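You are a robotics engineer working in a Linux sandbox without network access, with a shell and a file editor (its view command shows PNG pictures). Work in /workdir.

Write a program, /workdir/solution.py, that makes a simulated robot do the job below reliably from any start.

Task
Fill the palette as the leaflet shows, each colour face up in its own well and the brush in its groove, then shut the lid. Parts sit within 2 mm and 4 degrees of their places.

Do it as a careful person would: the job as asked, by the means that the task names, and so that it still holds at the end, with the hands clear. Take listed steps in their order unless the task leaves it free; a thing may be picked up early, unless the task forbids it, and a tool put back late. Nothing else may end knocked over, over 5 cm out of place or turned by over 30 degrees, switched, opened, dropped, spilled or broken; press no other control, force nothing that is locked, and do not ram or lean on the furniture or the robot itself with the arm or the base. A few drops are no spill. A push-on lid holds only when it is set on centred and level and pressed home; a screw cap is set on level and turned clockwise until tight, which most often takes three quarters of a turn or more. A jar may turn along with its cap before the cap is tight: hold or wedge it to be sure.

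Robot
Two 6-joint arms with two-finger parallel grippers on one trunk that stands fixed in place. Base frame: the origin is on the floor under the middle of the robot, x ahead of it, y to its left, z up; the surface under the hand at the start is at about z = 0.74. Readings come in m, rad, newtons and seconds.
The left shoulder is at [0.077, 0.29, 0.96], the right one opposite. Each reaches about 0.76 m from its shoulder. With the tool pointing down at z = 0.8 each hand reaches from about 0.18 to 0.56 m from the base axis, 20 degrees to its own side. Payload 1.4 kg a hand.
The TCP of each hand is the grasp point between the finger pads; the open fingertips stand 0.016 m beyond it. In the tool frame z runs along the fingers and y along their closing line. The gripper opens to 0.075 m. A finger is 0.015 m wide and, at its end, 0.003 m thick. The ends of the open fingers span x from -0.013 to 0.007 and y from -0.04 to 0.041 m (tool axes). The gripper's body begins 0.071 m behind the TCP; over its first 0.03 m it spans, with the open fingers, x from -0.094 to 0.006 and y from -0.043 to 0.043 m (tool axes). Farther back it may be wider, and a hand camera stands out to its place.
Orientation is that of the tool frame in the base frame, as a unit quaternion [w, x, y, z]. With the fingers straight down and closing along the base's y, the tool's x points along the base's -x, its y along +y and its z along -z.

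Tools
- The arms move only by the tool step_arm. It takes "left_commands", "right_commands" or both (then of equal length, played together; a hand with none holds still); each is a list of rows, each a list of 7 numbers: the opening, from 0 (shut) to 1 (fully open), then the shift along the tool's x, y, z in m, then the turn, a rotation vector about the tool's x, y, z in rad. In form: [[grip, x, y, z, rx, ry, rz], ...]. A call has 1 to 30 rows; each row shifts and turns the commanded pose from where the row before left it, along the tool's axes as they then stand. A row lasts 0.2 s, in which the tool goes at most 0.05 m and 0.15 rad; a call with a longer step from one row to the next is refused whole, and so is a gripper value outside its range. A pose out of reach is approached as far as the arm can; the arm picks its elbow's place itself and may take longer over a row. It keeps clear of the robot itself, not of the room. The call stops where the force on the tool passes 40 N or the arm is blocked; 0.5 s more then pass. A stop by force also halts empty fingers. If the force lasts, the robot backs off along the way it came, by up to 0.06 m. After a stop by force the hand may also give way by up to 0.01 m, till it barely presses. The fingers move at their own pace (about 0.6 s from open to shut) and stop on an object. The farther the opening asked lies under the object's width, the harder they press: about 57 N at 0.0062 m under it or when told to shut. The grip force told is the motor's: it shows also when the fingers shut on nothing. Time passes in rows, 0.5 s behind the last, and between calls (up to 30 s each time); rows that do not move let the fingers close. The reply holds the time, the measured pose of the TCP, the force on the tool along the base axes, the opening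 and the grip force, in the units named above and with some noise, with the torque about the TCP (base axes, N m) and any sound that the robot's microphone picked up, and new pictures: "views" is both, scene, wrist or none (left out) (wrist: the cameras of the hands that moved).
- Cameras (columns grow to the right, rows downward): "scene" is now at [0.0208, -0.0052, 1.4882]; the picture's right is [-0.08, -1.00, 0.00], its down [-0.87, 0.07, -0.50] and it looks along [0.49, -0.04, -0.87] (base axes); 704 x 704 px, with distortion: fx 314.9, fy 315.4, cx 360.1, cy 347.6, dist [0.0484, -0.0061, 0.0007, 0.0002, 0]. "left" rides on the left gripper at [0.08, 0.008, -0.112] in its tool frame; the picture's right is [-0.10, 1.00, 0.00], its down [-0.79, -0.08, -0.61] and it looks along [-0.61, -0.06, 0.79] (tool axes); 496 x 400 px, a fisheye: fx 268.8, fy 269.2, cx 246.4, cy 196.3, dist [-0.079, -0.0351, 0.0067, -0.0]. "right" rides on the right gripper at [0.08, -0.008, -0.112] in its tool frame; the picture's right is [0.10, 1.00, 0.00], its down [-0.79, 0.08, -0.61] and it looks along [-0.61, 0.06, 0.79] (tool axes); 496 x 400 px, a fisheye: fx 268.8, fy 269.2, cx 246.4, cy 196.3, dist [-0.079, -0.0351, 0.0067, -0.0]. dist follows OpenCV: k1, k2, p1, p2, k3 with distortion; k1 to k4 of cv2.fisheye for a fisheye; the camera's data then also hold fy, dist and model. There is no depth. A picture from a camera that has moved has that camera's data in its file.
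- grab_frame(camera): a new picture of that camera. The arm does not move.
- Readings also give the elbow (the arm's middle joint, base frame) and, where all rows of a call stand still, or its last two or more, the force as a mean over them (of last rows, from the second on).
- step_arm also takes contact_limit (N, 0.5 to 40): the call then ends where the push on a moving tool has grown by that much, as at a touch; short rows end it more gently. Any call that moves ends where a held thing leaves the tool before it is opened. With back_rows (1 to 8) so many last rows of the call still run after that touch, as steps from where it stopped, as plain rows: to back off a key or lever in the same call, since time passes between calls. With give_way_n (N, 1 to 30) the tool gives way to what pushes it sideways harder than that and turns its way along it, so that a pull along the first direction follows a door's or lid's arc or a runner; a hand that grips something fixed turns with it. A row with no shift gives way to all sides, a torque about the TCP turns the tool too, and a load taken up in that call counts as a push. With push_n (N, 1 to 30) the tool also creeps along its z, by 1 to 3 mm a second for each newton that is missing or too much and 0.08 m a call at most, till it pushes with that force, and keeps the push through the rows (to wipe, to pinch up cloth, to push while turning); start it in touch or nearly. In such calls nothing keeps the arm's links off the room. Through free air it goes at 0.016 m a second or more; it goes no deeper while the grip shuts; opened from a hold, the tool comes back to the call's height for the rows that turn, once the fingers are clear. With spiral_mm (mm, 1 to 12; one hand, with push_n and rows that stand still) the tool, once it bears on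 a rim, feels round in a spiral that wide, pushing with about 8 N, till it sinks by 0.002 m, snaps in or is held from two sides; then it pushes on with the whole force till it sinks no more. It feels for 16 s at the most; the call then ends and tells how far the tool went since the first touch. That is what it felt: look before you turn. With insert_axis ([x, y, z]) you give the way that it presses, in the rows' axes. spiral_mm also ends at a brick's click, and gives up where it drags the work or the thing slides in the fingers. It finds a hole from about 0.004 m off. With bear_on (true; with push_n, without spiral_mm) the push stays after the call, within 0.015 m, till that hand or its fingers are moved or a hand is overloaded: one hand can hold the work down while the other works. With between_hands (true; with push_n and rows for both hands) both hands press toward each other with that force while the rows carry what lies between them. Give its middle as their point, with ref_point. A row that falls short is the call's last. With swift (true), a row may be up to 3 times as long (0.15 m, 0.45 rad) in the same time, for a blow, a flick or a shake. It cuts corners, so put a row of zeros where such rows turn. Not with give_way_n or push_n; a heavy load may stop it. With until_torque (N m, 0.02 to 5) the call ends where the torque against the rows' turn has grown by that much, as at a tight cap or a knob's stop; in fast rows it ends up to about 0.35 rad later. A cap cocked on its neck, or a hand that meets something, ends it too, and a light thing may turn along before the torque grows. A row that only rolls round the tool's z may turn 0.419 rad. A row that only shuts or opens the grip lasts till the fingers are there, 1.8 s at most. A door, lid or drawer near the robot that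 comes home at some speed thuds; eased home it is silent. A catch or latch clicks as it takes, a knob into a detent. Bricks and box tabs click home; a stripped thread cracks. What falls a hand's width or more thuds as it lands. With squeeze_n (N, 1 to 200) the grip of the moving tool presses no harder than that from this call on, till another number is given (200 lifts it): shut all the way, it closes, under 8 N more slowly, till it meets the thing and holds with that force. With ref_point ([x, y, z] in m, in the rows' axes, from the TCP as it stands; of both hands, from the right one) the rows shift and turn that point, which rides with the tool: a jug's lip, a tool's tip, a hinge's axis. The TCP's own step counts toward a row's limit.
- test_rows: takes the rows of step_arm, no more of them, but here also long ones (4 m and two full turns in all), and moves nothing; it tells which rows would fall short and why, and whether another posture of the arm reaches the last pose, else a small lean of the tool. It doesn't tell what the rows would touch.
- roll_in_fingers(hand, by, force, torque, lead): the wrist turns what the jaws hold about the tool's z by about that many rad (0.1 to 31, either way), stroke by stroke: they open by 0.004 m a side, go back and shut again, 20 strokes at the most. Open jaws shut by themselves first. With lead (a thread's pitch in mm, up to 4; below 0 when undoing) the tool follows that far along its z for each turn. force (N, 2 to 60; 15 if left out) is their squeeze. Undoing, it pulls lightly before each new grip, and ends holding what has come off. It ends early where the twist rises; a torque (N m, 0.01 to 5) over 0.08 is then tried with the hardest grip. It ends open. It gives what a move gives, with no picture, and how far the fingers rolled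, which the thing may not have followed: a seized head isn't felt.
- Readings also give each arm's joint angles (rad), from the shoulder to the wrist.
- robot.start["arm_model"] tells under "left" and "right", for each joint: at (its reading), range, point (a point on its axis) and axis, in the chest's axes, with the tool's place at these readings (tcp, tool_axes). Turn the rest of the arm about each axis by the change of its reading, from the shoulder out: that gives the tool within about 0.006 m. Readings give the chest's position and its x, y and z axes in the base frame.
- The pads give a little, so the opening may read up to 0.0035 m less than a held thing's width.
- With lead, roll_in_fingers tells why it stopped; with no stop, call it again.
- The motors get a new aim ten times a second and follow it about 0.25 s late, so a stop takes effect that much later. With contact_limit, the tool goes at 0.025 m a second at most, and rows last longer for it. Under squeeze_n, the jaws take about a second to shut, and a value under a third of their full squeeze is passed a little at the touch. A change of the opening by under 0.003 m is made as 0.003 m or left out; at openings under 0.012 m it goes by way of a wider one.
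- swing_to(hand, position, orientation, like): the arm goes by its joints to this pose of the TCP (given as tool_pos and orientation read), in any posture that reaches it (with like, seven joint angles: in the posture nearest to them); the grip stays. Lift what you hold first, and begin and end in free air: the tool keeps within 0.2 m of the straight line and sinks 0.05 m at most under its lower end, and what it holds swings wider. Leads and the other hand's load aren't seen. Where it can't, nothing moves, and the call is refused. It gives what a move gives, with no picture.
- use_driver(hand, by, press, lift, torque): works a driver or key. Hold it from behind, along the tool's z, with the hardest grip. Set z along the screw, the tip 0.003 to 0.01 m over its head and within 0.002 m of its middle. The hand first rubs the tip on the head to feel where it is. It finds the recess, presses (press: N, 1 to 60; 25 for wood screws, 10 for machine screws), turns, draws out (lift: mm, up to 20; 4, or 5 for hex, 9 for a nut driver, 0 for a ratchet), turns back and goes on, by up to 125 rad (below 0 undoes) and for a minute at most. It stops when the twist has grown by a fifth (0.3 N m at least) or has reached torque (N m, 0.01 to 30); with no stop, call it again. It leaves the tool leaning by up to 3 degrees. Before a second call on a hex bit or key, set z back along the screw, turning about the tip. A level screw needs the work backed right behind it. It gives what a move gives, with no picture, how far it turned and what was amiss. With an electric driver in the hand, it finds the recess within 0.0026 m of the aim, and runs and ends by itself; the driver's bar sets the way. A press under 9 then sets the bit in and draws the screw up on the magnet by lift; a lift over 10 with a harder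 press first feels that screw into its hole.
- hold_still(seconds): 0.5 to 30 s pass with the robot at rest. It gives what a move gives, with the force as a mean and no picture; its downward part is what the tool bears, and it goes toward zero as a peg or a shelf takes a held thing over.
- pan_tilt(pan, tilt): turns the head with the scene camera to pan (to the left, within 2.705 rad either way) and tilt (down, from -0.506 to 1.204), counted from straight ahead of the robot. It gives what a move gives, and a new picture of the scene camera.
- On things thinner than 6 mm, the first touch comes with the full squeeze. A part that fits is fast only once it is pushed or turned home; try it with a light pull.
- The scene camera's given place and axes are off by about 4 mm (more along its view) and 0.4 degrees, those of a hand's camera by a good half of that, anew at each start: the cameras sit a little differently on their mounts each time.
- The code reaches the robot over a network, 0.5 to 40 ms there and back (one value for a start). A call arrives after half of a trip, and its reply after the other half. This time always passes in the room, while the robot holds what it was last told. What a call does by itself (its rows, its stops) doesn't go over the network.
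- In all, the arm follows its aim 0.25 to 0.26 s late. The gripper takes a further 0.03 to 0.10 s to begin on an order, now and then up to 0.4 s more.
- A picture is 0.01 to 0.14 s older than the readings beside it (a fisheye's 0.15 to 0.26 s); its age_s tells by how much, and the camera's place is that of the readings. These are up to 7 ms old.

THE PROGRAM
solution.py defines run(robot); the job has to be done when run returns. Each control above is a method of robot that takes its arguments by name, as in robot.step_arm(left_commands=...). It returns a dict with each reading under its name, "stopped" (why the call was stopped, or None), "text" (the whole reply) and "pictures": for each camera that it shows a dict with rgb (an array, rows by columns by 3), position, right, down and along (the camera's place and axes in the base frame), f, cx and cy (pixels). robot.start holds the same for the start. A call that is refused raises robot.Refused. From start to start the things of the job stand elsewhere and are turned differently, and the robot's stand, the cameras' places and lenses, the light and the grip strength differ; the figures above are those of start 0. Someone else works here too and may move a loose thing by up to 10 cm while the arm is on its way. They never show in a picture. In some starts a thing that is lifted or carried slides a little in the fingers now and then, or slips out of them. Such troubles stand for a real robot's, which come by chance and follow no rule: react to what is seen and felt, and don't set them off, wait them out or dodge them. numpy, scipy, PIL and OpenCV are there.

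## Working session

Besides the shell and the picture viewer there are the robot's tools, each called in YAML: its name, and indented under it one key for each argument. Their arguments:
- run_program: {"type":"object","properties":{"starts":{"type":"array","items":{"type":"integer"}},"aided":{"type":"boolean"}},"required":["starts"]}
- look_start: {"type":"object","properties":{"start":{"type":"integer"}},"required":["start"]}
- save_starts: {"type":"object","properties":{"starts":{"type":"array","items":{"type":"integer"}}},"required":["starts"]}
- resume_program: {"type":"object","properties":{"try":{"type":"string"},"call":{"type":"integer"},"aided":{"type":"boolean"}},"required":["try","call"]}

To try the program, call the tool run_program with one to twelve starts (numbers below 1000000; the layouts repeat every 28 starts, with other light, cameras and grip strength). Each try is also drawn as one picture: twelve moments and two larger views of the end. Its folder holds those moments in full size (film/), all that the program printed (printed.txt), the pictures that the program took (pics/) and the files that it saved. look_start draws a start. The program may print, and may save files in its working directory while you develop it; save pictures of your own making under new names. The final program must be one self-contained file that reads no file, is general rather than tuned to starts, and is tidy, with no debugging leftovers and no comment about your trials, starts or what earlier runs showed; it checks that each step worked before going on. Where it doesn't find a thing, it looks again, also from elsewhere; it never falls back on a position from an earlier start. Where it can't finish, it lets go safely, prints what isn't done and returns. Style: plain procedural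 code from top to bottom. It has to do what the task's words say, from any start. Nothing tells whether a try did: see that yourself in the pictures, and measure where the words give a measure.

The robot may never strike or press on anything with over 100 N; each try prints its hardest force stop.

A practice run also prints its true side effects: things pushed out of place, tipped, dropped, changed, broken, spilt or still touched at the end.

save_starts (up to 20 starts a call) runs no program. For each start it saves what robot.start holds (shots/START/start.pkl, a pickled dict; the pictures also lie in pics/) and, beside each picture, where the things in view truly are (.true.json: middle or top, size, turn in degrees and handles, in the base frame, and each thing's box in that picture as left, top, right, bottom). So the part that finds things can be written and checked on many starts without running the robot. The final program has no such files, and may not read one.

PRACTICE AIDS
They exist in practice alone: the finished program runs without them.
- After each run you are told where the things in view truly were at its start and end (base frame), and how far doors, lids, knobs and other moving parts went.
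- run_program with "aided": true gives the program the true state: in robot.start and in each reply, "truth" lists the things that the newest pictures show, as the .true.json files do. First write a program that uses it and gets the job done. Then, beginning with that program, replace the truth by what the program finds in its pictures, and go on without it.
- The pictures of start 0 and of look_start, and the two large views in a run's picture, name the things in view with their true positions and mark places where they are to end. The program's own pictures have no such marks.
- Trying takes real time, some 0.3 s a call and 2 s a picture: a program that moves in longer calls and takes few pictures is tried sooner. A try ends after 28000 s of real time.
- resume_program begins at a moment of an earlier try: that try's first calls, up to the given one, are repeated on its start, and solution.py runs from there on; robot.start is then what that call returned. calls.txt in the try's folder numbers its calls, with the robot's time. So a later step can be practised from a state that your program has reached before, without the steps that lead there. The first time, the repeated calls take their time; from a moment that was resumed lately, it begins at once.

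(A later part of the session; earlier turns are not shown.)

```bash
cd /workdir && ls && ls src dev && wc -l src/*.py && cat src/a_head.py
```

```text
build.py
dev
pics
runs
shots
solution.py
src
start0
view
dev:
a10.py
a2.py
a3.py
a4.py
a5.py
a6.py
a7.py
a8.py
a9.py
b1.py
base.py
cam.py
e1.py
e2.py
e3.py
fit0.py
g1.py
kin.py
mont.py
reach.py
show.py
t1.py
t2.py
t3.py
t4.py
t5.py
t6.py
x1.py
x2.py
x3.py
x4.py
x5.py
x6.py
x7.py
x_ins.py
xlib.py

src:
a_head.py
b_see.py
c_plan.py
d_move.py
e_look.py
f_job.py
z_dev.py
  154 src/a_head.py
  356 src/b_see.py
  208 src/c_plan.py
  130 src/d_move.py
  188 src/e_look.py
  328 src/f_job.py
   37 src/z_dev.py
 1401 total
"""Fill the make-up palette as its leaflet shows, then shut the lid.

The head camera finds the things roughly. Each grasp and each insertion is then
steered by the hand's own camera, by fitting the known outlines of the parts and
of the wells to its picture, because the arm's readings are too far off for it.
"""
from types import SimpleNamespace

import cv2
import numpy as np
from scipy.sparse.csgraph import dijkstra
from scipy.spatial.transform import Rotation

# ---------------------------------------------------------------- the things

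TABLE_Z = 0.74
CASE_HALF = np.array([0.116, 0.060])
CASE_HEIGHT = 0.011
WELL_DEPTH = 0.0055
HINGE_Y = 0.063
LID_LENGTH = 0.126
LID_THICKNESS = 0.008
LID_OPEN = np.radians(108)

# Half lengths of a part, of its coloured face and of its well. A part's frame lies in
# the middle of its face, that of the brush on its axis, so high over its underside.
# It looks the same at all its turns, and can be taken across at all its grip_turns.
# A dip (forward, sideways) is the tilt with which it goes into its well.
ROUND = SimpleNamespace(half=(0.016, 0.016), face=(0.0153, 0.0153), well=(0.0164, 0.0164),
                        height=0.0075, seated=0.002, lying=0.0115, bite=0.003,
                        turns=np.radians(np.arange(0, 360, 10)), grip_turns=(0,),
                        dips=((0.19, 0),))
OBLONG = SimpleNamespace(half=(0.024, 0.015), face=(0.0233, 0.0143), well=(0.0245, 0.0155),
                         height=0.0075, seated=0.002, lying=0.0115, bite=0.003,
                         turns=(0, np.pi), grip_turns=(0, np.pi / 2),
                         dips=((0.11, 0.08), (0.11, -0.08)))
BRUSH = SimpleNamespace(half=(0.070, 0.005), face=(0.047, 0.005), well=(0.0714, 0.006),
                        height=0.005, seated=0.0, lying=0.016, bite=0.003,
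                        turns=(0, np.pi), grip_turns=(0,),
                        dips=((0, 0), (0, 0.2), (0, -0.2)))

# What the leaflet shows. Places are in the case's frame: on its top face, with x
# toward the oblong wells and y toward the hinge. Colours are relative to the table's.
LEAFLET = {
    "purple": (2, ROUND, (0.029, 0.036), (0.67, 0.38, 0.85)),
    "red": (2, ROUND, (-0.011, 0.036), (1.01, 0.26, 0.31)),
    "orange": (2, ROUND, (-0.051, 0.036), (1.18, 0.76, 0.55)),
    "pink": (2, ROUND, (-0.091, 0.036), (1.19, 0.77, 0.89)),
    "brown": (3, ROUND, (0.029, -0.004), (0.64, 0.40, 0.26)),
    "blue": (3, ROUND, (-0.011, -0.004), (0.32, 0.46, 0.94)),
    "teal": (3, ROUND, (-0.051, -0.004), (0.24, 0.78, 0.84)),
    "green": (3, ROUND, (-0.091, -0.004), (0.68, 0.90, 0.53)),
    "yellow": (4, OBLONG, (0.083, -0.004), (1.25, 1.03, 0.53)),
    "cream": (4, OBLONG, (0.083, 0.036), (1.30, 1.22, 1.12)),
    "brush": (5, BRUSH, (0.0, -0.041), (1.19, 0.77, 0.89)),
}
CASE_COLOUR = (1.10, 1.02, 1.08)
WELL_COLOUR = (0.25, 0.24, 0.25)

# ---------------------------------------------------------------- the hand

FULL_OPENING = 0.075
TIP_FRONT, TIP_BACK, TIP_END = 0.007, -0.0036, 0.0142
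TIP = np.array([0.005, 0.0, 0.0162])
WRIST = np.array([-0.0435, 0.0, -0.167])
SHOULDER_OFFSET, UPPER_ARM, FOREARM, WRIST_LINK = 0.02, 0.264, 0.2524, 0.0737
WRIST_BEND_LIMIT, WRIST_TURN_LIMIT = 1.775, 2.059
POINTING_DOWN = np.diag([-1.0, 1.0, -1.0])
UP = np.array([0.0, 0.0, 1.0])
MOST_LEAN = np.radians(47)
STOP_OVER_COST = 2.5
CARRY_HEIGHT = 0.036
OVER_THE_LID = 0.915
SQUEEZE = 40
AIM_SCALE = np.array([1, 1, 1, 0.12, 0.15, 0.15])


# ---------------------------------------------------------------- geometry

def turn(vector):
    return cv2.Rodrigues(np.asarray(vector, float))[0]


def frame(position=(0, 0, 0), axes=None):
    pose = np.eye(4)
    pose[:3, 3] = position
    if axes is not None:
        pose[:3, :3] = axes
    return pose


def flat_frame(x, y, z, yaw=0.0):
    return frame((x, y, z), turn(UP * yaw))


def inverse(pose):
    return frame(-pose[:3, :3].T @ pose[:3, 3], pose[:3, :3].T)


def carry(pose, points):
    return np.asarray(points) @ pose[:3, :3].T + pose[:3, 3]


def shifted(pose, shift):
    return frame(shift) @ pose


def yaw_of(pose):
    return np.arctan2(pose[1, 0], pose[0, 0])


def tilt_of(pose):
    return np.arccos(np.clip(pose[2, 2], -1, 1))


def wrap(angle, period=2 * np.pi):
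    return (angle + period / 2) % period - period / 2


def unit(vectors):
    return vectors / (np.linalg.norm(vectors, axis=-1, keepdims=True) + 1e-12)


def box_points(xs, ys, zs):
    return np.array(np.meshgrid(xs, ys, zs), float).reshape(3, -1).T


def outline(shape, half, spacing=0.003):
    """Points on a circle or rectangle round the origin, and their outward normals."""
    if shape is ROUND:
        angles = np.linspace(0, 2 * np.pi, int(2 * np.pi * half[0] / spacing), endpoint=False)
        normals = np.c_[np.cos(angles), np.sin(angles), 0 * angles]
        return normals * half[0], normals
    points, normals = [], []
    for axis in (0, 1):
        reach = half[1 - axis] - 0.002
        for sign in (-1, 1):
            for along in np.linspace(-reach, reach, int(2 * reach / spacing) + 2):
                points.append(np.eye(3)[axis] * sign * half[axis] + np.eye(3)[1 - axis] * along)
                normals.append(np.eye(3)[axis] * sign)
    return np.array(points), np.array(normals)


def covers(shape, half, x, y):
    if shape is ROUND:
        return np.hypot(x, y) <= half[0]
    return (abs(x) <= half[0]) & (abs(y) <= half[1])


def seat_of(part):
    """Where the part belongs, in the case's frame."""
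    return flat_frame(*part.well, part.shape.seated)
```

```bash
cd /workdir && cat src/b_see.py
```

```text
# ---------------------------------------------------------------- cameras

def given_camera(picture):
    axes = np.array([picture["right"], picture["down"], picture["along"]], float).T
    u, _, v = np.linalg.svd(axes)
    return frame(picture["position"], u @ v)


def project(view, points):
    """The pixels at which the view shows these points of the base frame."""
    lens = view.picture
    k = lens["dist"]
    x, y, z = carry(inverse(view.camera), points).T
    if lens.get("model") == "fisheye":
        radius = np.hypot(x, y) + 1e-12
        angle = np.minimum(np.arctan2(radius, z), 1.3)
        scale = angle * np.polyval([k[3], k[2], k[1], k[0], 1], angle ** 2) / radius
        u, v = x * scale, y * scale
    else:
        x, y = x / np.maximum(z, 0.05), y / np.maximum(z, 0.05)
        r2 = np.minimum(x * x + y * y, 4.0)
        scale = np.polyval([k[4], k[1], k[0], 1], r2)
        u = x * scale + 2 * k[2] * x * y + k[3] * (r2 + 2 * x * x)
        v = y * scale + 2 * k[3] * x * y + k[2] * (r2 + 2 * y * y)
    return np.c_[lens["f"] * u + lens["cx"], lens.get("fy", lens["f"]) * v + lens["cy"]]


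def sample(image, pixels):
    pixels = pixels.astype(np.float32)
    return cv2.remap(image, pixels[..., 0], pixels[..., 1], cv2.INTER_LINEAR)


def top_view(view, middle, half, pitch):
    """The picture laid onto the level plane through middle: columns along x, rows along y."""
    xs = middle[0] + np.arange(-half[0], half[0], pitch)
    ys = middle[1] + np.arange(-half[1], half[1], pitch)
    pixels = project(view, box_points(xs, ys, [middle[2]])).reshape(len(ys), len(xs), 2)
    return sample(view.rgb, pixels), (sample(view.free, pixels) > 0.99).astype(np.float32), xs, ys


def table_white(view):
    """The table's colour in this view, taken as the middling hue of its bright part."""
    top, seen, _, _ = top_view(view, (0.42, 0.0, TABLE_Z), (0.24, 0.5), 0.005)
    colours = top[seen > 0]
    level = colours.mean(1)
    plain = np.ptp(colours, axis=1) < 0.35 * level
    bright = plain & (level >= np.percentile(level[plain], 45))
    unclipped = bright & (colours.max(1) < 250)
    use = unclipped if unclipped.sum() > 0.1 * bright.sum() else bright
    return np.median(colours[use] / level[use, None], 0) * np.median(level[bright])


def head_view(picture):
    rgb = picture["rgb"].astype(np.float32)
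    view = SimpleNamespace(picture=picture, camera=given_camera(picture), rgb=rgb,
                           free=np.ones(rgb.shape[:2], np.float32), near=False)
    view.rgb = rgb / table_white(view).astype(np.float32)
    return view


def blank_out(free, view, points, margin):
    """Mark what a convex body with these corners hides."""
    hull = cv2.convexHull(np.round(project(view, points) * 8).astype(np.int32))
    cv2.fillConvexPoly(free, hull, 0, shift=3)
    cv2.polylines(free, [hull], True, 0, 2 * margin, shift=3)


def finger_thickness(back):
    return np.interp(back, [0, 0.02, 0.034, 0.08], [0.0022, 0.006, 0.0105, 0.028])


def finger_rear(back):
    return np.interp(back, [0, 0.02, 0.07, 0.08], [TIP_BACK, -0.0205, -0.075, -0.075])


def finger_points(opening, side, backs):
    """Corners of a finger's sections, so far back from its end, in the tool frame."""
    return np.vstack([box_points([TIP_FRONT, finger_rear(back)],
                                 side * (opening / 2 + np.array([0, finger_thickness(back)])),
                                 [TIP_END - back]) for back in backs])


def hand_view(hand, picture, opening):
    """A hand camera's picture, placed by its calibrated mount, with the gripper masked."""
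    tool = given_camera(picture) @ inverse(hand.given_mount)
    rgb = picture["rgb"].astype(np.float32) / hand.white
    view = SimpleNamespace(picture=picture, camera=tool @ hand.mount, tool=tool, rgb=rgb,
                           opening=opening, near=True)
    rows, columns = np.indices(rgb.shape[:2])
    in_lens = np.hypot(columns - picture["cx"], rows - picture["cy"]) < 0.86 * picture["f"]
    view.free = in_lens.astype(np.float32)
    for side in (-1, 1):
        for backs in ((0, 0.02), (0.02, 0.034), (0.034, 0.055, 0.08)):
            blank_out(view.free, view, carry(tool, finger_points(opening, side, backs)), 1)
    body = box_points([-0.094, 0.008], np.linspace(-0.07, 0.07, 5), [-0.064, -0.13])
    blank_out(view.free, view, carry(tool, body), 2)
    return view


def body_points(shape):
    rim = outline(shape, shape.half)[0] if shape is ROUND else box_points(
        [-shape.half[0], shape.half[0]], [-shape.half[1], shape.half[1]], [0])
    top = shape.height if shape is BRUSH else 0.0
    return np.vstack([rim + UP * top, rim - UP * shape.height])


# ---------------------------------------------------------------- finding things roughly

def hue_and_saturation(rgb):
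    rgb = np.asarray(rgb, np.float32)
    a = rgb[..., 0] - (rgb[..., 1] + rgb[..., 2]) / 2
    b = 0.866 * (rgb[..., 1] - rgb[..., 2])
    return np.degrees(np.arctan2(b, a)), np.hypot(a, b) / (rgb.mean(-1) + 0.02)


def likeness(view, rgb, part):
    """From 0 to 1, how much each pixel looks like the part's colour."""
    hue, saturation = hue_and_saturation(rgb)
    own_hue, own_saturation = hue_and_saturation(part.colour)
    level = rgb.mean(-1) / np.mean(part.colour)
    if part.name == "cream":
        warm = (rgb[..., 0] - rgb[..., 2]) / (rgb.mean(-1) + 0.02)
        return (np.interp(level, [0.55, 0.9], [0, 1]) * np.interp(saturation, [0.3, 0.4], [1, 0])
                * np.interp(warm, [-0.03, 0.08], [0.6, 1]))
    fits = np.interp(abs(wrap(hue - own_hue, 360)), [10, 19], [1, 0])
    fits *= np.interp(saturation / own_saturation, [0.35, 0.6, 1.9, 2.5], [0, 1, 1, 0])
    if view.near:
        return fits * np.interp(level, [0.12, 0.25], [0, 1])
    return fits * np.interp(level, [0.5, 0.7, 1.35, 1.7], [0.15, 1, 1, 0])


def stencil_grid(radius, pitch, yaw):
    steps = np.arange(-int(radius / pitch) - 1, int(radius / pitch) + 2) * pitch
    x, y = np.meshgrid(steps, steps)
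    return x * np.cos(yaw) + y * np.sin(yaw), y * np.cos(yaw) - x * np.sin(yaw)


def slide(image, stencil):
    return cv2.filter2D(image.astype(np.float32), -1, stencil.astype(np.float32),
                        borderType=cv2.BORDER_CONSTANT)


def spot_part(view, part, middle, half, yaws, skip=None):
    """Best match of the part's shape and colour near middle, as (score, pose)."""
    shape = part.shape
    pitch = 0.0015 if view.near else 0.002
    border = shape.half[0] + 0.01
    top, seen, xs, ys = top_view(view, middle, np.add(half, border), pitch)
    like = likeness(view, top, part) * seen
    allowed = (abs(xs - middle[0]) <= half[0]) & (abs(ys - middle[1]) <= half[1])[:, None]
    if skip is not None:
        allowed &= ~skip(*np.meshgrid(xs, ys))
    best = (0.0, None)
    for yaw in ([0.0] if shape is ROUND else yaws):
        x, y = stencil_grid(np.hypot(*shape.face) + 0.012, pitch, yaw)
        inside = covers(shape, np.subtract(shape.face, 0.001), x, y)
        around = covers(shape, np.add(shape.face, 0.008), x, y)
        around &= ~covers(shape, np.add(shape.face, 0.002), x, y)
        score = slide(like, inside) / np.maximum(slide(seen, inside), 0.6 * inside.sum())
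        score -= slide(like, around) / np.maximum(slide(seen, around), 0.3 * around.sum())
        score = cv2.GaussianBlur(score, (0, 0), 0.7) * allowed
        row, column = np.unravel_index(score.argmax(), score.shape)
        if score[row, column] > best[0]:
            best = (score[row, column], flat_frame(xs[column], ys[row], middle[2], yaw))
    return best


def spot_case(view, parts, middle, half, yaws, free=None):
    """Best correlation with a drawing of the case as it should be now, as (score, pose)."""
    pitch = 0.003
    masked = SimpleNamespace(**{**vars(view), "free": view.free if free is None else free})
    top, seen, xs, ys = top_view(masked, middle, np.add(half, 0.13), pitch)
    top = cv2.split(top * seen[..., None])
    squares = sum(channel ** 2 for channel in top)
    allowed = (abs(xs - middle[0]) <= half[0]) & (abs(ys - middle[1]) <= half[1])[:, None]
    best = (0.0, None)
    for yaw in yaws:
        x, y = stencil_grid(np.hypot(*CASE_HALF), pitch, yaw)
        area = covers(OBLONG, CASE_HALF, x, y)
        drawing = np.ones(x.shape + (3,)) * CASE_COLOUR
        for part in parts:
            dx, dy = x - part.well[0], y - part.well[1]
            drawing[covers(part.shape, part.shape.well, dx, dy)] = WELL_COLOUR
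            if part.placed:
                drawing[covers(part.shape, part.shape.face, dx, dy)] = part.colour
        drawing = cv2.split(cv2.GaussianBlur(drawing, (0, 0), 0.7) * area[..., None])
        count = np.maximum(slide(seen, area), 1)
        shared = 0
        spread_top = slide(squares, area)
        spread_drawing = slide(seen, sum(channel ** 2 for channel in drawing))
        for real, drawn in zip(top, drawing):
            sum_real, sum_drawn = slide(real, area), slide(seen, drawn)
            shared = shared + slide(real, drawn) - sum_real * sum_drawn / count
            spread_top -= sum_real ** 2 / count
            spread_drawing -= sum_drawn ** 2 / count
        score = shared / np.sqrt(np.maximum(spread_top, 1) * np.maximum(spread_drawing, 1))
        score *= allowed * np.minimum(count / (0.45 * area.sum()), 1)
        row, column = np.unravel_index(score.argmax(), score.shape)
        if score[row, column] > best[0]:
            best = (score[row, column], flat_frame(xs[column], ys[row], middle[2], yaw))
    return best


# ---------------------------------------------------------------- fitting outlines

def edge_set(points, normals, signal, free, weight=1.0, signed=True):
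    """Outline points at which the colour, weighed by signal, falls along the normals."""
    return SimpleNamespace(points=points, normals=normals, signal=np.float32(signal), free=free,
                           weight=weight, signed=signed)


def find_edges(view, pose, edges, reach):
    """Look across each outline point for the steepest step.

    Gives the points that the view shows, with the step's pixel, direction and weight.
    """
    points = carry(pose, edges.points)
    normals = edges.normals @ pose[:3, :3].T
    at = project(view, points)
    facing = np.where(abs(edges.normals[:, 2:]) < 1e-6, pose[:3, 2], points - view.camera[:3, 3])
    tangent = unit(project(view, points + 1e-4 * unit(np.cross(facing, normals))) - at)
    across = np.c_[tangent[:, 1], -tangent[:, 0]]
    across *= np.sign(((project(view, points + 1e-4 * normals) - at) * across).sum(1))[:, None]
    steps = np.arange(-reach - 1, reach + 1.01, 0.25)
    line = at[:, None] + steps[:, None] * across[:, None]
    profile = sum(sample(view.rgb, line + side * tangent[:, None]) for side in (-0.7, 0, 0.7)) / 3
    fall = (profile[:, :-6] - profile[:, 6:]) @ edges.signal
    fall = fall if edges.signed else abs(fall)
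    open_line = sample(edges.free, line)[:, 3:-3] > 0.5
    fall = fall * open_line
    steps = steps[3:-3]
    index = np.arange(len(at))
    peak = np.clip(fall.argmax(1), 1, len(steps) - 2)
    before, top, after = (fall[index, peak + shift] for shift in (-1, 0, 1))
    fine = np.clip(0.5 * (before - after) / np.minimum(before - 2 * top + after, -1e-9), -1, 1)
    found = at + (steps[peak] + 0.25 * fine)[:, None] * across
    shown = open_line[:, abs(steps) <= 1].all(1)
    if not shown.any():
        return edges.points[shown], found[shown], across[shown], top[shown]
    strong = np.clip(top / max(np.percentile(top[shown], 75), 0.03) * 2 - 0.4, 0, 1)
    strong *= (top >= before) & (top >= after)
    return edges.points[shown], found[shown], across[shown], (strong * edges.weight)[shown]


def fit_pose(view, pose, edge_sets, reaches, slack=(0.02, 0.02, 0.02, 0.1, 0.1, 0.3)):
    """Move pose until its outlines lie on the picture's edges, as (pose, share that do).

    edge_sets(pose) lists the outlines. slack is the doubt of the first pose: shifts
    along and turns about its own axes.
    """
    first, stiffness, share = pose, 1 / np.square(slack), 0.0
    for reach in reaches:
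        found = [find_edges(view, pose, edges, reach) for edges in edge_sets(pose)]
        points, pixels, across, strength = (np.concatenate(column) for column in zip(*found))
        if np.count_nonzero(strength) < 8:
            return pose, 0.0
        for scale in np.array([0.5, 0.3, 0.2, 0.2]) * reach:
            at = project(view, carry(pose, points))
            miss = ((pixels - at) * across).sum(1)
            slope = np.array([((project(view, carry(pose, points + 1e-5 * axis)) - at) * across).sum(1)
                              for axis in np.eye(3)]).T / 1e-5
            slope = np.c_[slope, np.cross(points, slope)]
            weight = strength / (1 + (miss / scale) ** 2) ** 2 / (0.5 * reach) ** 2 / 0.3
            moved = inverse(first) @ pose
            moved = np.r_[moved[:3, 3], Rotation.from_matrix(moved[:3, :3]).as_rotvec()]
            step = np.linalg.solve(slope.T @ (slope * weight[:, None]) + np.diag(stiffness),
                                   slope.T @ (miss * weight) - stiffness * moved)
            pose = pose @ frame(step[:3], turn(step[3:]))
        share = np.mean((abs(miss) < 0.8) & (strength > 0))
    return pose, share


def colour_signal(part):
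    """Weights of red, green and blue that tell the part's face from all greys."""
    if part.name == "cream":
        return np.array([0.8, 0.3, -0.7])
    return unit(np.array(part.colour) - np.mean(part.colour))


def part_edges(view, part, pose, free, weight=1.0):
    """The part's outlines in its own frame."""
    shape = part.shape
    if shape is not BRUSH:
        return [edge_set(*outline(shape, shape.face, 0.0015), colour_signal(part), free, weight)]
    eye = carry(inverse(pose), view.camera[:3, 3])
    toward = unit(eye * [0, 1, 1])
    beside = np.cross([1, 0, 0], toward)
    radius, reach = shape.face[1], shape.face[0]
    along = np.outer(np.arange(-reach + 0.004, reach - 0.003, 0.002), [1, 0, 0])
    sets = [edge_set(along + side * radius * beside, np.tile(side * beside, (len(along), 1)),
                     colour_signal(part), free, weight) for side in (-1, 1)]
    arc = radius * np.array([np.cos(a) * toward + np.sin(a) * beside for a in np.linspace(-0.5, 0.5, 5)])
    for end in (-1, 1):
        sets.append(edge_set(arc + [end * reach, 0, 0], np.tile([end, 0.0, 0.0], (len(arc), 1)),
                             (0.1, -0.7, 0.9), free, weight))
    return sets


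def fit_part(view, part, pose, reaches, slack=(0.02, 0.02, 0.02, 0.05, 0.05, 0.3)):
    slack = np.array(slack)
    if part.shape is ROUND:
        slack[5] = 1e-4
    if part.shape is BRUSH:
        slack[3] = 1e-4
    return fit_pose(view, pose, lambda now: part_edges(view, part, now, view.free), reaches, slack)


def fit_case(view, parts, pose, reaches, free=None):
    """Fit the empty wells, the case's rim and, less trusted, the parts that are in."""
    free = view.free if free is None else free

    def edge_sets(now):
        beside_parts, sets = free.copy(), []
        for part in parts:
            if part.placed:
                seat = seat_of(part)
                blank_out(beside_parts, view, carry(now @ seat, body_points(part.shape)), 1)
                for edges in part_edges(view, part, now @ seat, free, 0.1):
                    edges.points = carry(seat, edges.points)
                    sets.append(edges)
        for part in parts:
            if not part.placed:
                points, normals = outline(part.shape, part.shape.well)
                sets.append(edge_set(points + [*part.well, 0], normals, (-0.4, -0.3, -0.3), beside_parts))
        rim = outline(OBLONG, CASE_HALF, 0.005)
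        return sets + [edge_set(*rim, (0.7, -0.1, 0.2), beside_parts, 0.4)]

    return fit_pose(view, pose, edge_sets, reaches)


def finger_edges(opening, free):
    """The outlines of the fingers' ends as their camera sees them, in the tool frame."""
    points, normals = [], []
    for side in (-1, 1):
        for back in np.arange(0.002, 0.034, 0.001):
            outer = np.polyval([253.6, -10.04, 0.288, 0.0022], back)
            points.append([TIP_FRONT, side * (opening / 2 + outer), TIP_END - back])
            normals.append([0, side, 0.2])
            if back < 0.02:
                points.append([np.polyval([8.9, -1, TIP_BACK], back), side * opening / 2, TIP_END - back])
                normals.append([0, -side, 0.01])
        for outer in (0.0008, 0.0011, 0.0014):
            points.append([TIP_FRONT, side * (opening / 2 + outer), TIP_END])
            normals.append([0, 0, 1])
    return [edge_set(np.array(points), np.array(normals), (-0.4, -0.3, -0.3), free)]


def fit_mount(hand, view):
    """Where the camera truly sits on the gripper, as (mount, share of the outline that fits)."""
    dark = SimpleNamespace(**{**vars(view), "rgb": np.log(view.rgb + 0.25)})
    edges = finger_edges(view.opening, np.ones_like(view.free))
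    tool, share = fit_pose(dark, view.tool, lambda now: edges, (9, 7, 5, 3, 2, 1.5, 1.5),
                           (0.01, 0.01, 0.01, 0.001, 0.001, 0.001))
    return inverse(tool) @ view.camera, share
```

```bash
cd /workdir && cat src/c_plan.py src/d_move.py
```

```text
# ---------------------------------------------------------------- reach and room
# An aim is (x, y, z, yaw, lean, roll) of the fingertips. Yaw is the way from the hand's
# camera to the fingers, lean tips the fingers that way, roll tips them sideways.

def aim_poses(aims):
    aims = np.atleast_2d(aims)
    poses = np.tile(np.eye(4), (len(aims), 1, 1))
    poses[:, :3, :3] = Rotation.from_euler("ZYX", aims[:, 3:] * [1, -1, 1]).as_matrix() @ POINTING_DOWN
    poses[:, :3, 3] = aims[:, :3] - poses[:, :3, :3] @ TIP
    return poses


def aim_of(hand, pose):
    yaw, lean, roll = Rotation.from_matrix(pose[:3, :3] @ POINTING_DOWN).as_euler("ZYX")
    tip = carry(pose, TIP)
    return unwound(hand, np.r_[tip, yaw, -lean, roll])


def unwound(hand, aims):
    """The same aims with their yaw counted from the way in which the arm reaches out."""
    aims = np.array(aims, float)
    outward = np.arctan2(aims[..., 1] - hand.shoulder[1], aims[..., 0] - hand.shoulder[0])
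    aims[..., 3] = outward + wrap(aims[..., 3] - outward)
    return aims


def spare_reach(hand, poses):
    """How far each pose lies within the arm's limits, in m; a radian counts as 0.1 m."""
    axes = poses[:, :3, :3]
    wrist = poses[:, :3, 3] + axes @ WRIST - hand.shoulder
    outward = unit(wrist * [1, 1, 0])
    sideways = np.einsum("ni,nij->nj", np.cross(UP, outward), axes)
    pitch = np.arctan2((outward * axes[:, :, 2]).sum(1), -axes[:, 2, 2])
    radial = np.hypot(wrist[:, 0], wrist[:, 1]) - SHOULDER_OFFSET - WRIST_LINK * np.sin(pitch)
    height = wrist[:, 2] + WRIST_LINK * np.cos(pitch)
    span = np.hypot(radial, height)
    bend = np.arccos(np.clip((span ** 2 + FOREARM ** 2 - UPPER_ARM ** 2) / (2 * span * FOREARM), -1, 1))
    wrist_bend = np.arctan2(height, radial) - bend - pitch + np.pi / 2
    wrist_turn = abs(np.arctan2(sideways[:, 0], sideways[:, 1]))
    return np.min([UPPER_ARM + FOREARM - span, span - 0.14, 0.1 * (WRIST_BEND_LIMIT - wrist_bend),
                   0.1 * (WRIST_TURN_LIMIT - wrist_turn)], 0)


def hull_points(opening):
    """Points all over the gripper, its camera and the wrist, in the tool frame."""
    fingers = [finger_points(opening, side, np.arange(0, 0.081, 0.016)) for side in (-1, 1)]
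    body = box_points(np.linspace(-0.094, 0.008, 6), np.linspace(-0.046, 0.046, 5), [-0.068, -0.085, -0.101])
    camera = box_points([0.062, 0.097], [-0.024, 0, 0.024], [-0.095, -0.13])
    stalk = box_points([0.0, 0.02, 0.04], [-0.012, 0.012], [-0.11, -0.14])
    motor = np.vstack([outline(ROUND, (0.033, 0.033), 0.025)[0] + [WRIST[0], 0, z]
                       for z in np.arange(-0.12, -0.23, -0.025)])
    return np.vstack([*fingers, body, camera, stalk, motor])


def lid_frame(angle):
    """The lid in the case's frame: x along the hinge, y away from it, z out of its inner face."""
    return frame((0, HINGE_Y, 0), turn([np.pi - angle, 0, 0]))


def lid_room(case, poses, points):
    """For each pose of the tool, the gap between these points of it and the lid."""
    middle = case.pose @ lid_frame(case.lid) @ frame((0, LID_LENGTH / 2, -LID_THICKNESS / 2))
    relative = (inverse(middle) @ poses).astype(np.float32)
    inside = relative[:, :3, :3] @ np.float32(points.T) + relative[:, :3, 3:]
    half = np.float32([CASE_HALF[0], LID_LENGTH / 2, LID_THICKNESS / 2])[:, None]
    return np.sqrt(np.square(np.maximum(abs(inside) - half, 0)).sum(1).min(1))


def awkwardness(hand, case, poses, opening):
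    """A cost for working in each pose; infinite out of reach or too near the lid."""
    spare = np.minimum(spare_reach(hand, poses), spare_reach(hand, shifted(poses, 0.02 * UP)))
    room = lid_room(case, poses, hull_points(opening))
    lean = np.arccos(np.clip(-poses[:, 2, 2], -1, 1))
    cost = (lean / 0.45) ** 2 + (lean / 0.65) ** 8
    cost += (np.maximum(0.035 - room, 0) / 0.013) ** 2 + (np.maximum(0.028 - spare, 0) / 0.011) ** 2
    # Leaning brings the camera low, so it should then hang toward the robot, over bare table.
    cost += np.maximum(lean - 0.4, 0) * 8 * poses[:, 1, 0] ** 2
    return np.where((spare > 0.002) & (room > 0.004) & (lean < MOST_LEAN), cost, np.inf)


def grasp_of(shape, grip_turn, lean):
    """A way to hold a part: the tool's pose in the part's frame, and the width in the jaws."""
    return SimpleNamespace(tool=aim_poses([0, 0, -shape.bite, grip_turn, lean, 0])[0], turn=grip_turn,
                           width=2 * shape.half[0 if grip_turn else 1])


def best_lying(hand, case, shape, grasp, pose):
    """How best to take or leave a part that lies at pose, as (cost, its turned pose)."""
    turned = np.array([pose @ flat_frame(0, 0, 0, angle) for angle in shape.turns])
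    costs = awkwardness(hand, case, turned @ grasp.tool, grasp.width + 0.014)
    return costs.min(), turned[costs.argmin()]


def dipped(part, grasp, entry, offset):
    """The part's pose in the case's frame: over its well, turned by angle, then tilted.

    The dip and the offset count forward and to the left as the hand faces.
    """
    angle, dip = entry
    facing = flat_frame(*part.well, 0, angle + grasp.turn)
    return facing @ frame(offset, turn([dip[1], -dip[0], 0])) @ flat_frame(0, 0, 0, -grasp.turn)


def best_entry(hand, part, grasp, favoured=None):
    """How best to bring the part into its well, as (cost, (angle, dip))."""
    entries = [(angle, dip) for angle in part.shape.turns for dip in part.shape.dips]
    costs = 0
    for tilted in (0, 1):
        poses = np.array([dipped(part, grasp, (angle, np.multiply(dip, tilted)), part.shape.height * UP)
                          for angle, dip in entries])
        costs += awkwardness(hand, hand.case, hand.case.pose @ poses @ grasp.tool, grasp.width + 0.004) / 2
    best = np.argmin(costs - [entry == favoured for entry in entries])
    return costs[best], entries[best]


def plan_transfer(job, part):
    """Choose hand and grasp, as (hand, grasp, whether the part is first set down again).

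    A choice that has failed for this part costs a little more each time.
    """
    choices = [(hand, grasp_of(part.shape, grip_turn, lean)) for hand in job.hands
               for grip_turn in part.shape.grip_turns for lean in np.radians(np.arange(-5, 36, 5))]
    taking = np.array([best_lying(hand, job.case, part.shape, grasp, part.pose)[0] for hand, grasp in choices])
    taking += [0.7 * part.failed.count(index) for index in range(len(choices))]
    entering = np.array([best_entry(hand, part, grasp)[0] for hand, grasp in choices])
    stop_over = taking.min() + entering.min() + STOP_OVER_COST < np.min(taking + entering)
    costs = taking if stop_over else taking + entering
    part.failed.append(costs.argmin())
    job.dev_costs = np.round([np.min(taking + entering), taking.min(), entering.min()], 1)  #DEV
    return (*choices[costs.argmin()], stop_over) if np.isfinite(costs.min()) else None


def stand_off(hand, case, pose, opening, rise):
    """A pose so far above this one, and aside if the lid or the arm's reach calls for it."""
    steps = np.arange(-0.04, 0.041, 0.01)
    shifts = box_points(steps, steps, [rise])
    poses = np.array([shifted(pose, shift) for shift in shifts])
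    lack = np.maximum(0.034 - lid_room(case, poses, hull_points(opening)), 0)
    lack += 2 * np.maximum(0.014 - spare_reach(hand, poses), 0)
    return poses[np.argmin(lack + 0.2 * np.linalg.norm(shifts[:, :2], axis=1))]


def aims_between(start, goal, pace):
    count = int(np.linalg.norm((goal - start) * AIM_SCALE) / pace) + 1
    return np.linspace(start, goal, count + 1)[1:]


def find_route(hand, case, start, goal, points):
    """Aims that lead from start to goal within reach and clear of the lid, or None."""
    def margins(aims):
        poses = aim_poses(aims)
        return np.c_[lid_room(case, poses, points), spare_reach(hand, poses)]

    def passable(a, b):
        aims = aims_between(a, b, 0.012)
        wanted = np.array([0.035, 0.012])
        for end, margin in zip((start, goal), at_ends):
            away = np.linalg.norm((aims - end) * AIM_SCALE, axis=1)[:, None]
            wanted = np.minimum(wanted, margin - 0.003 + away * [0.15, 0.03])
        return (margins(aims) >= wanted).all()

    at_ends = margins([start, goal])
    ways = box_points([-0.09, -0.04, 0, 0.04], [-0.08, -0.04, 0, 0.04, 0.08], [0])
    vias = [end + np.r_[way, 0, 0, 0] for end in (start, goal) for way in ways]
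    for x, y, share in box_points([0.27, 0.35], np.linspace(-0.36, 0.36, 9), [0, 0.5, 1]):
        vias.append(np.r_[x, y, (start + share * (goal - start))[2:]])
    vias = np.vstack([vias, np.array(vias) * [1, 1, 0, 1, 1, 1] + [0, 0, OVER_THE_LID, 0, 0, 0]])
    nodes = np.vstack([start, goal, vias[(margins(vias) > [0.03, 0.008]).all(1)]])
    lengths = np.linalg.norm((nodes[:, None] - nodes) * AIM_SCALE, axis=2) + 0.02
    passed = set()
    while True:
        toward_goal = dijkstra(lengths, indices=1, return_predecessors=True)[1]
        if toward_goal[0] < 0:
            return None
        path = [0]
        while path[-1] != 1:
            path.append(toward_goal[path[-1]])
        for leg in zip(path, path[1:]):
            if leg not in passed and not passable(*nodes[list(leg)]):
                lengths[leg] = lengths[leg[::-1]] = np.inf
                break
            passed.add(leg)
        else:
            return nodes[path]


def plan_lid_push(hand, case, along):
    """Aims by which the shut fingers lead the lid down from behind, as (cost, aims).

    They bear on it near its free edge, so far along the hinge.
    """
    points = np.vstack([hull_points(0), *(finger_points(0, side, np.arange(0, 0.08, 0.004)) for side in (-1, 1))])
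    gaps, leans, _ = box_points(np.arange(0.002, 0.06, 0.003), np.radians(np.arange(0, 61, 5)), [0]).T
    total, path = 0.0, []
    for angle in np.linspace(case.lid, 0, 13):
        lid = SimpleNamespace(pose=case.pose, lid=angle)
        tips = carry(case.pose @ lid_frame(angle), np.c_[0 * gaps + along, 0 * gaps + LID_LENGTH - 0.018,
                                                         -LID_THICKNESS - gaps])
        outward = np.arctan2(*(tips - hand.shoulder).T[1::-1])
        aims = np.c_[tips, outward, leans, 0 * leans]
        poses = aim_poses(aims)
        spare = np.minimum(spare_reach(hand, poses), spare_reach(hand, shifted(poses, 0.03 * UP)))
        costs = gaps / 0.03 + leans ** 2 + (np.maximum(0.035 - spare, 0) / 0.015) ** 2
        too_low = (leans > MOST_LEAN) & (tips[:, 2] < TABLE_Z + 0.07)
        costs[(lid_room(lid, poses, points) < 0.0005) | (spare < 0) | too_low] = np.inf
        total += costs.min()
        path.append(aims[costs.argmin()])
    return total, np.array(path)
# ---------------------------------------------------------------- moving

def read_hand(hand, reply):
    w, x, y, z = reply[hand.name + "_orientation"]
    hand.reading = frame(reply[hand.name + "_tool_pos"], Rotation.from_quat([x, y, z, w]).as_matrix())
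    hand.opening = reply[hand.name + "_opening"]
    hand.force = np.array(reply[hand.name + "_ft_force"])


def new_hand(start, name, side):
    hand = SimpleNamespace(name=name, side=side, white=np.ones(3, np.float32),
                           shoulder=np.add(start["chest position"], [0.06, 0.3 * side, 0]),
                           grip=FULL_OPENING, held=None, grasp=None, view=None, case=None, heard="")
    read_hand(hand, start)
    hand.command = hand.reading
    hand.mount = hand.given_mount = inverse(hand.reading) @ given_camera(start["pictures"][name])
    return hand


def between(start, goal, pace):
    """Poses from start to goal, no farther apart than pace or than a row may turn."""
    step = inverse(start) @ goal
    spin = Rotation.from_matrix(step[:3, :3]).as_rotvec()
    count = int(max(np.linalg.norm(step[:3, 3]) / pace, np.linalg.norm(spin) / 0.14)) + 1
    return [start @ frame(step[:3, 3] * i / count, turn(spin * i / count)) for i in range(1, count + 1)]


def move(job, hand, poses=(), grip=None, pace=0.03, rest=0, look=False, **options):
    """Lead the tool through these poses; gives the reason if it was stopped on the way."""
    hand.grip = hand.grip if grip is None else min(grip, FULL_OPENING)
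    steps = []
    for goal in poses:
        for pose in between(hand.command, goal, pace):
            step = inverse(hand.command) @ pose
            # The robot reads four decimals, so the command is tracked with the same rounding.
            steps.append(np.r_[step[:3, 3], Rotation.from_matrix(step[:3, :3]).as_rotvec()].round(4))
            hand.command = hand.command @ frame(steps[-1][:3], turn(steps[-1][3:]))
    steps += [np.zeros(6)] * max(rest, 2 * look, not steps)
    rows = [[hand.grip / FULL_OPENING, *step.tolist()] for step in steps]
    stopped = None
    while rows and not stopped:
        batch, rows = rows[:30], rows[30:]
        views = {"views": "wrist"} if look and not rows else {}
        reply = job.robot.step_arm(**{hand.name + "_commands": batch}, **views, **options)
        read_hand(hand, reply)
        stopped = reply["stopped"] or ("out of reach" if "out of reach" in reply["text"] else None)
        hand.heard += " ".join(line for line in reply["text"].splitlines() if line.startswith("heard"))
        dev_call(hand, reply, options)  #DEV
    if stopped:
        hand.command = hand.reading
    if look:
        pictures = reply.get("pictures") or job.robot.grab_frame(camera=hand.name)["pictures"]
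        hand.view = hand_view(hand, pictures[hand.name], hand.opening)
        dev_view(hand)  #DEV
    return stopped


def travel(job, hand, case, goal, **options):
    """Go to the pose goal round the lid; tells whether the tool got there."""
    points = hull_points(max(hand.opening, options.get("grip", 0)))
    if hand.held:
        points = np.vstack([points, carry(inverse(hand.grasp.tool), body_points(hand.held.shape))])
    route = find_route(hand, case, aim_of(hand, hand.command), aim_of(hand, goal), points)
    if route is None:
        say("NO ROUTE", aim_of(hand, hand.command).round(3), aim_of(hand, goal).round(3))  #DEV
        return False
    dev_note("route", route=route)  #DEV
    pace = 0.022 if hand.held else 0.032
    aims = np.vstack([aims_between(a, b, pace) for a, b in zip(route, route[1:])])
    return not move(job, hand, aim_poses(aims), pace=0.04, **options)


def settle(job, hand, goal, slack, tries=10):
    """Bring the tool's reading within slack (sideways, up or down) of goal.

    The joints stick and then jump, so the command is nudged until they come to rest well.
    Gives the reason if the arm was stopped.
    """
    position = hand.command[:3, 3] + 0.7 * (goal[:3, 3] - hand.reading[:3, 3])
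    twist = Rotation.from_matrix(goal[:3, :3] @ hand.reading[:3, :3].T).as_rotvec()
    axes = turn(twist * (np.linalg.norm(twist) > 0.012)) @ hand.command[:3, :3]
    position += (hand.command[:3, :3] - axes) @ TIP - (hand.reading[:3, :3] - goal[:3, :3]) @ TIP * 0.7
    SETTLE.append(0)  #DEV
    for _ in range(tries):
        stopped = move(job, hand, [frame(position, axes)], pace=0.01)
        miss = carry(goal, TIP) - carry(hand.reading, TIP)
        SETTLE[-1] += 1  #DEV
        if stopped or (np.hypot(*miss[:2]) < slack[0] and abs(miss[2]) < slack[1]):
            return stopped
        position = position + np.clip(0.6 * miss, -0.003, 0.003)
    return None


def relax(job, hand, share=0.5):
    """Take some strain out of the joints, so that they do not jump at the next touch."""
    move(job, hand, [shifted(hand.command, share * (hand.reading[:3, 3] - hand.command[:3, 3]))])


def touch_down(job, hand, shift, deepest):
    """Shift the tool, then lower it in small steps; tells whether something stopped it lightly."""
    if move(job, hand, [shifted(hand.command, shift)], pace=0.004):
        return False
    for _ in range(int(deepest / 0.003)):
        height = carry(hand.reading, TIP)[2]
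        if move(job, hand, [shifted(hand.command, -0.003 * UP)], pace=0.002):
            return False
        pressing = hand.reading[2, 3] - hand.command[2, 3] > 0.005
        if pressing and height - carry(hand.reading, TIP)[2] < 0.0007:
            return True
    return False


def back_off(job, hand, case, **options):
    """Rise from the work to carrying height."""
    slack = hand.reading[:3, 3] - hand.command[:3, 3]
    unstrained = shifted(hand.command, slack)
    clear = stand_off(hand, case, unstrained, hand.opening, CARRY_HEIGHT)
    return not move(job, hand, [shifted(unstrained, 0.016 * UP), clear], pace=0.008, **options)


def park(job, hand):
    """Put the hand high and aside, out of the head camera's way."""
    now = aim_of(hand, hand.command)
    aim = np.array([0.25, 0.45 * hand.side, 0.93, 0.5 * hand.side, 0, 0])
    if np.linalg.norm((aim - now) * AIM_SCALE) < 0.01:
        return
    if now[2] > OVER_THE_LID and not job.case:
        move(job, hand, aim_poses(aims_between(now, aim, 0.03)))
    elif job.case:
        travel(job, hand, job.case, aim_poses(aim)[0])
```

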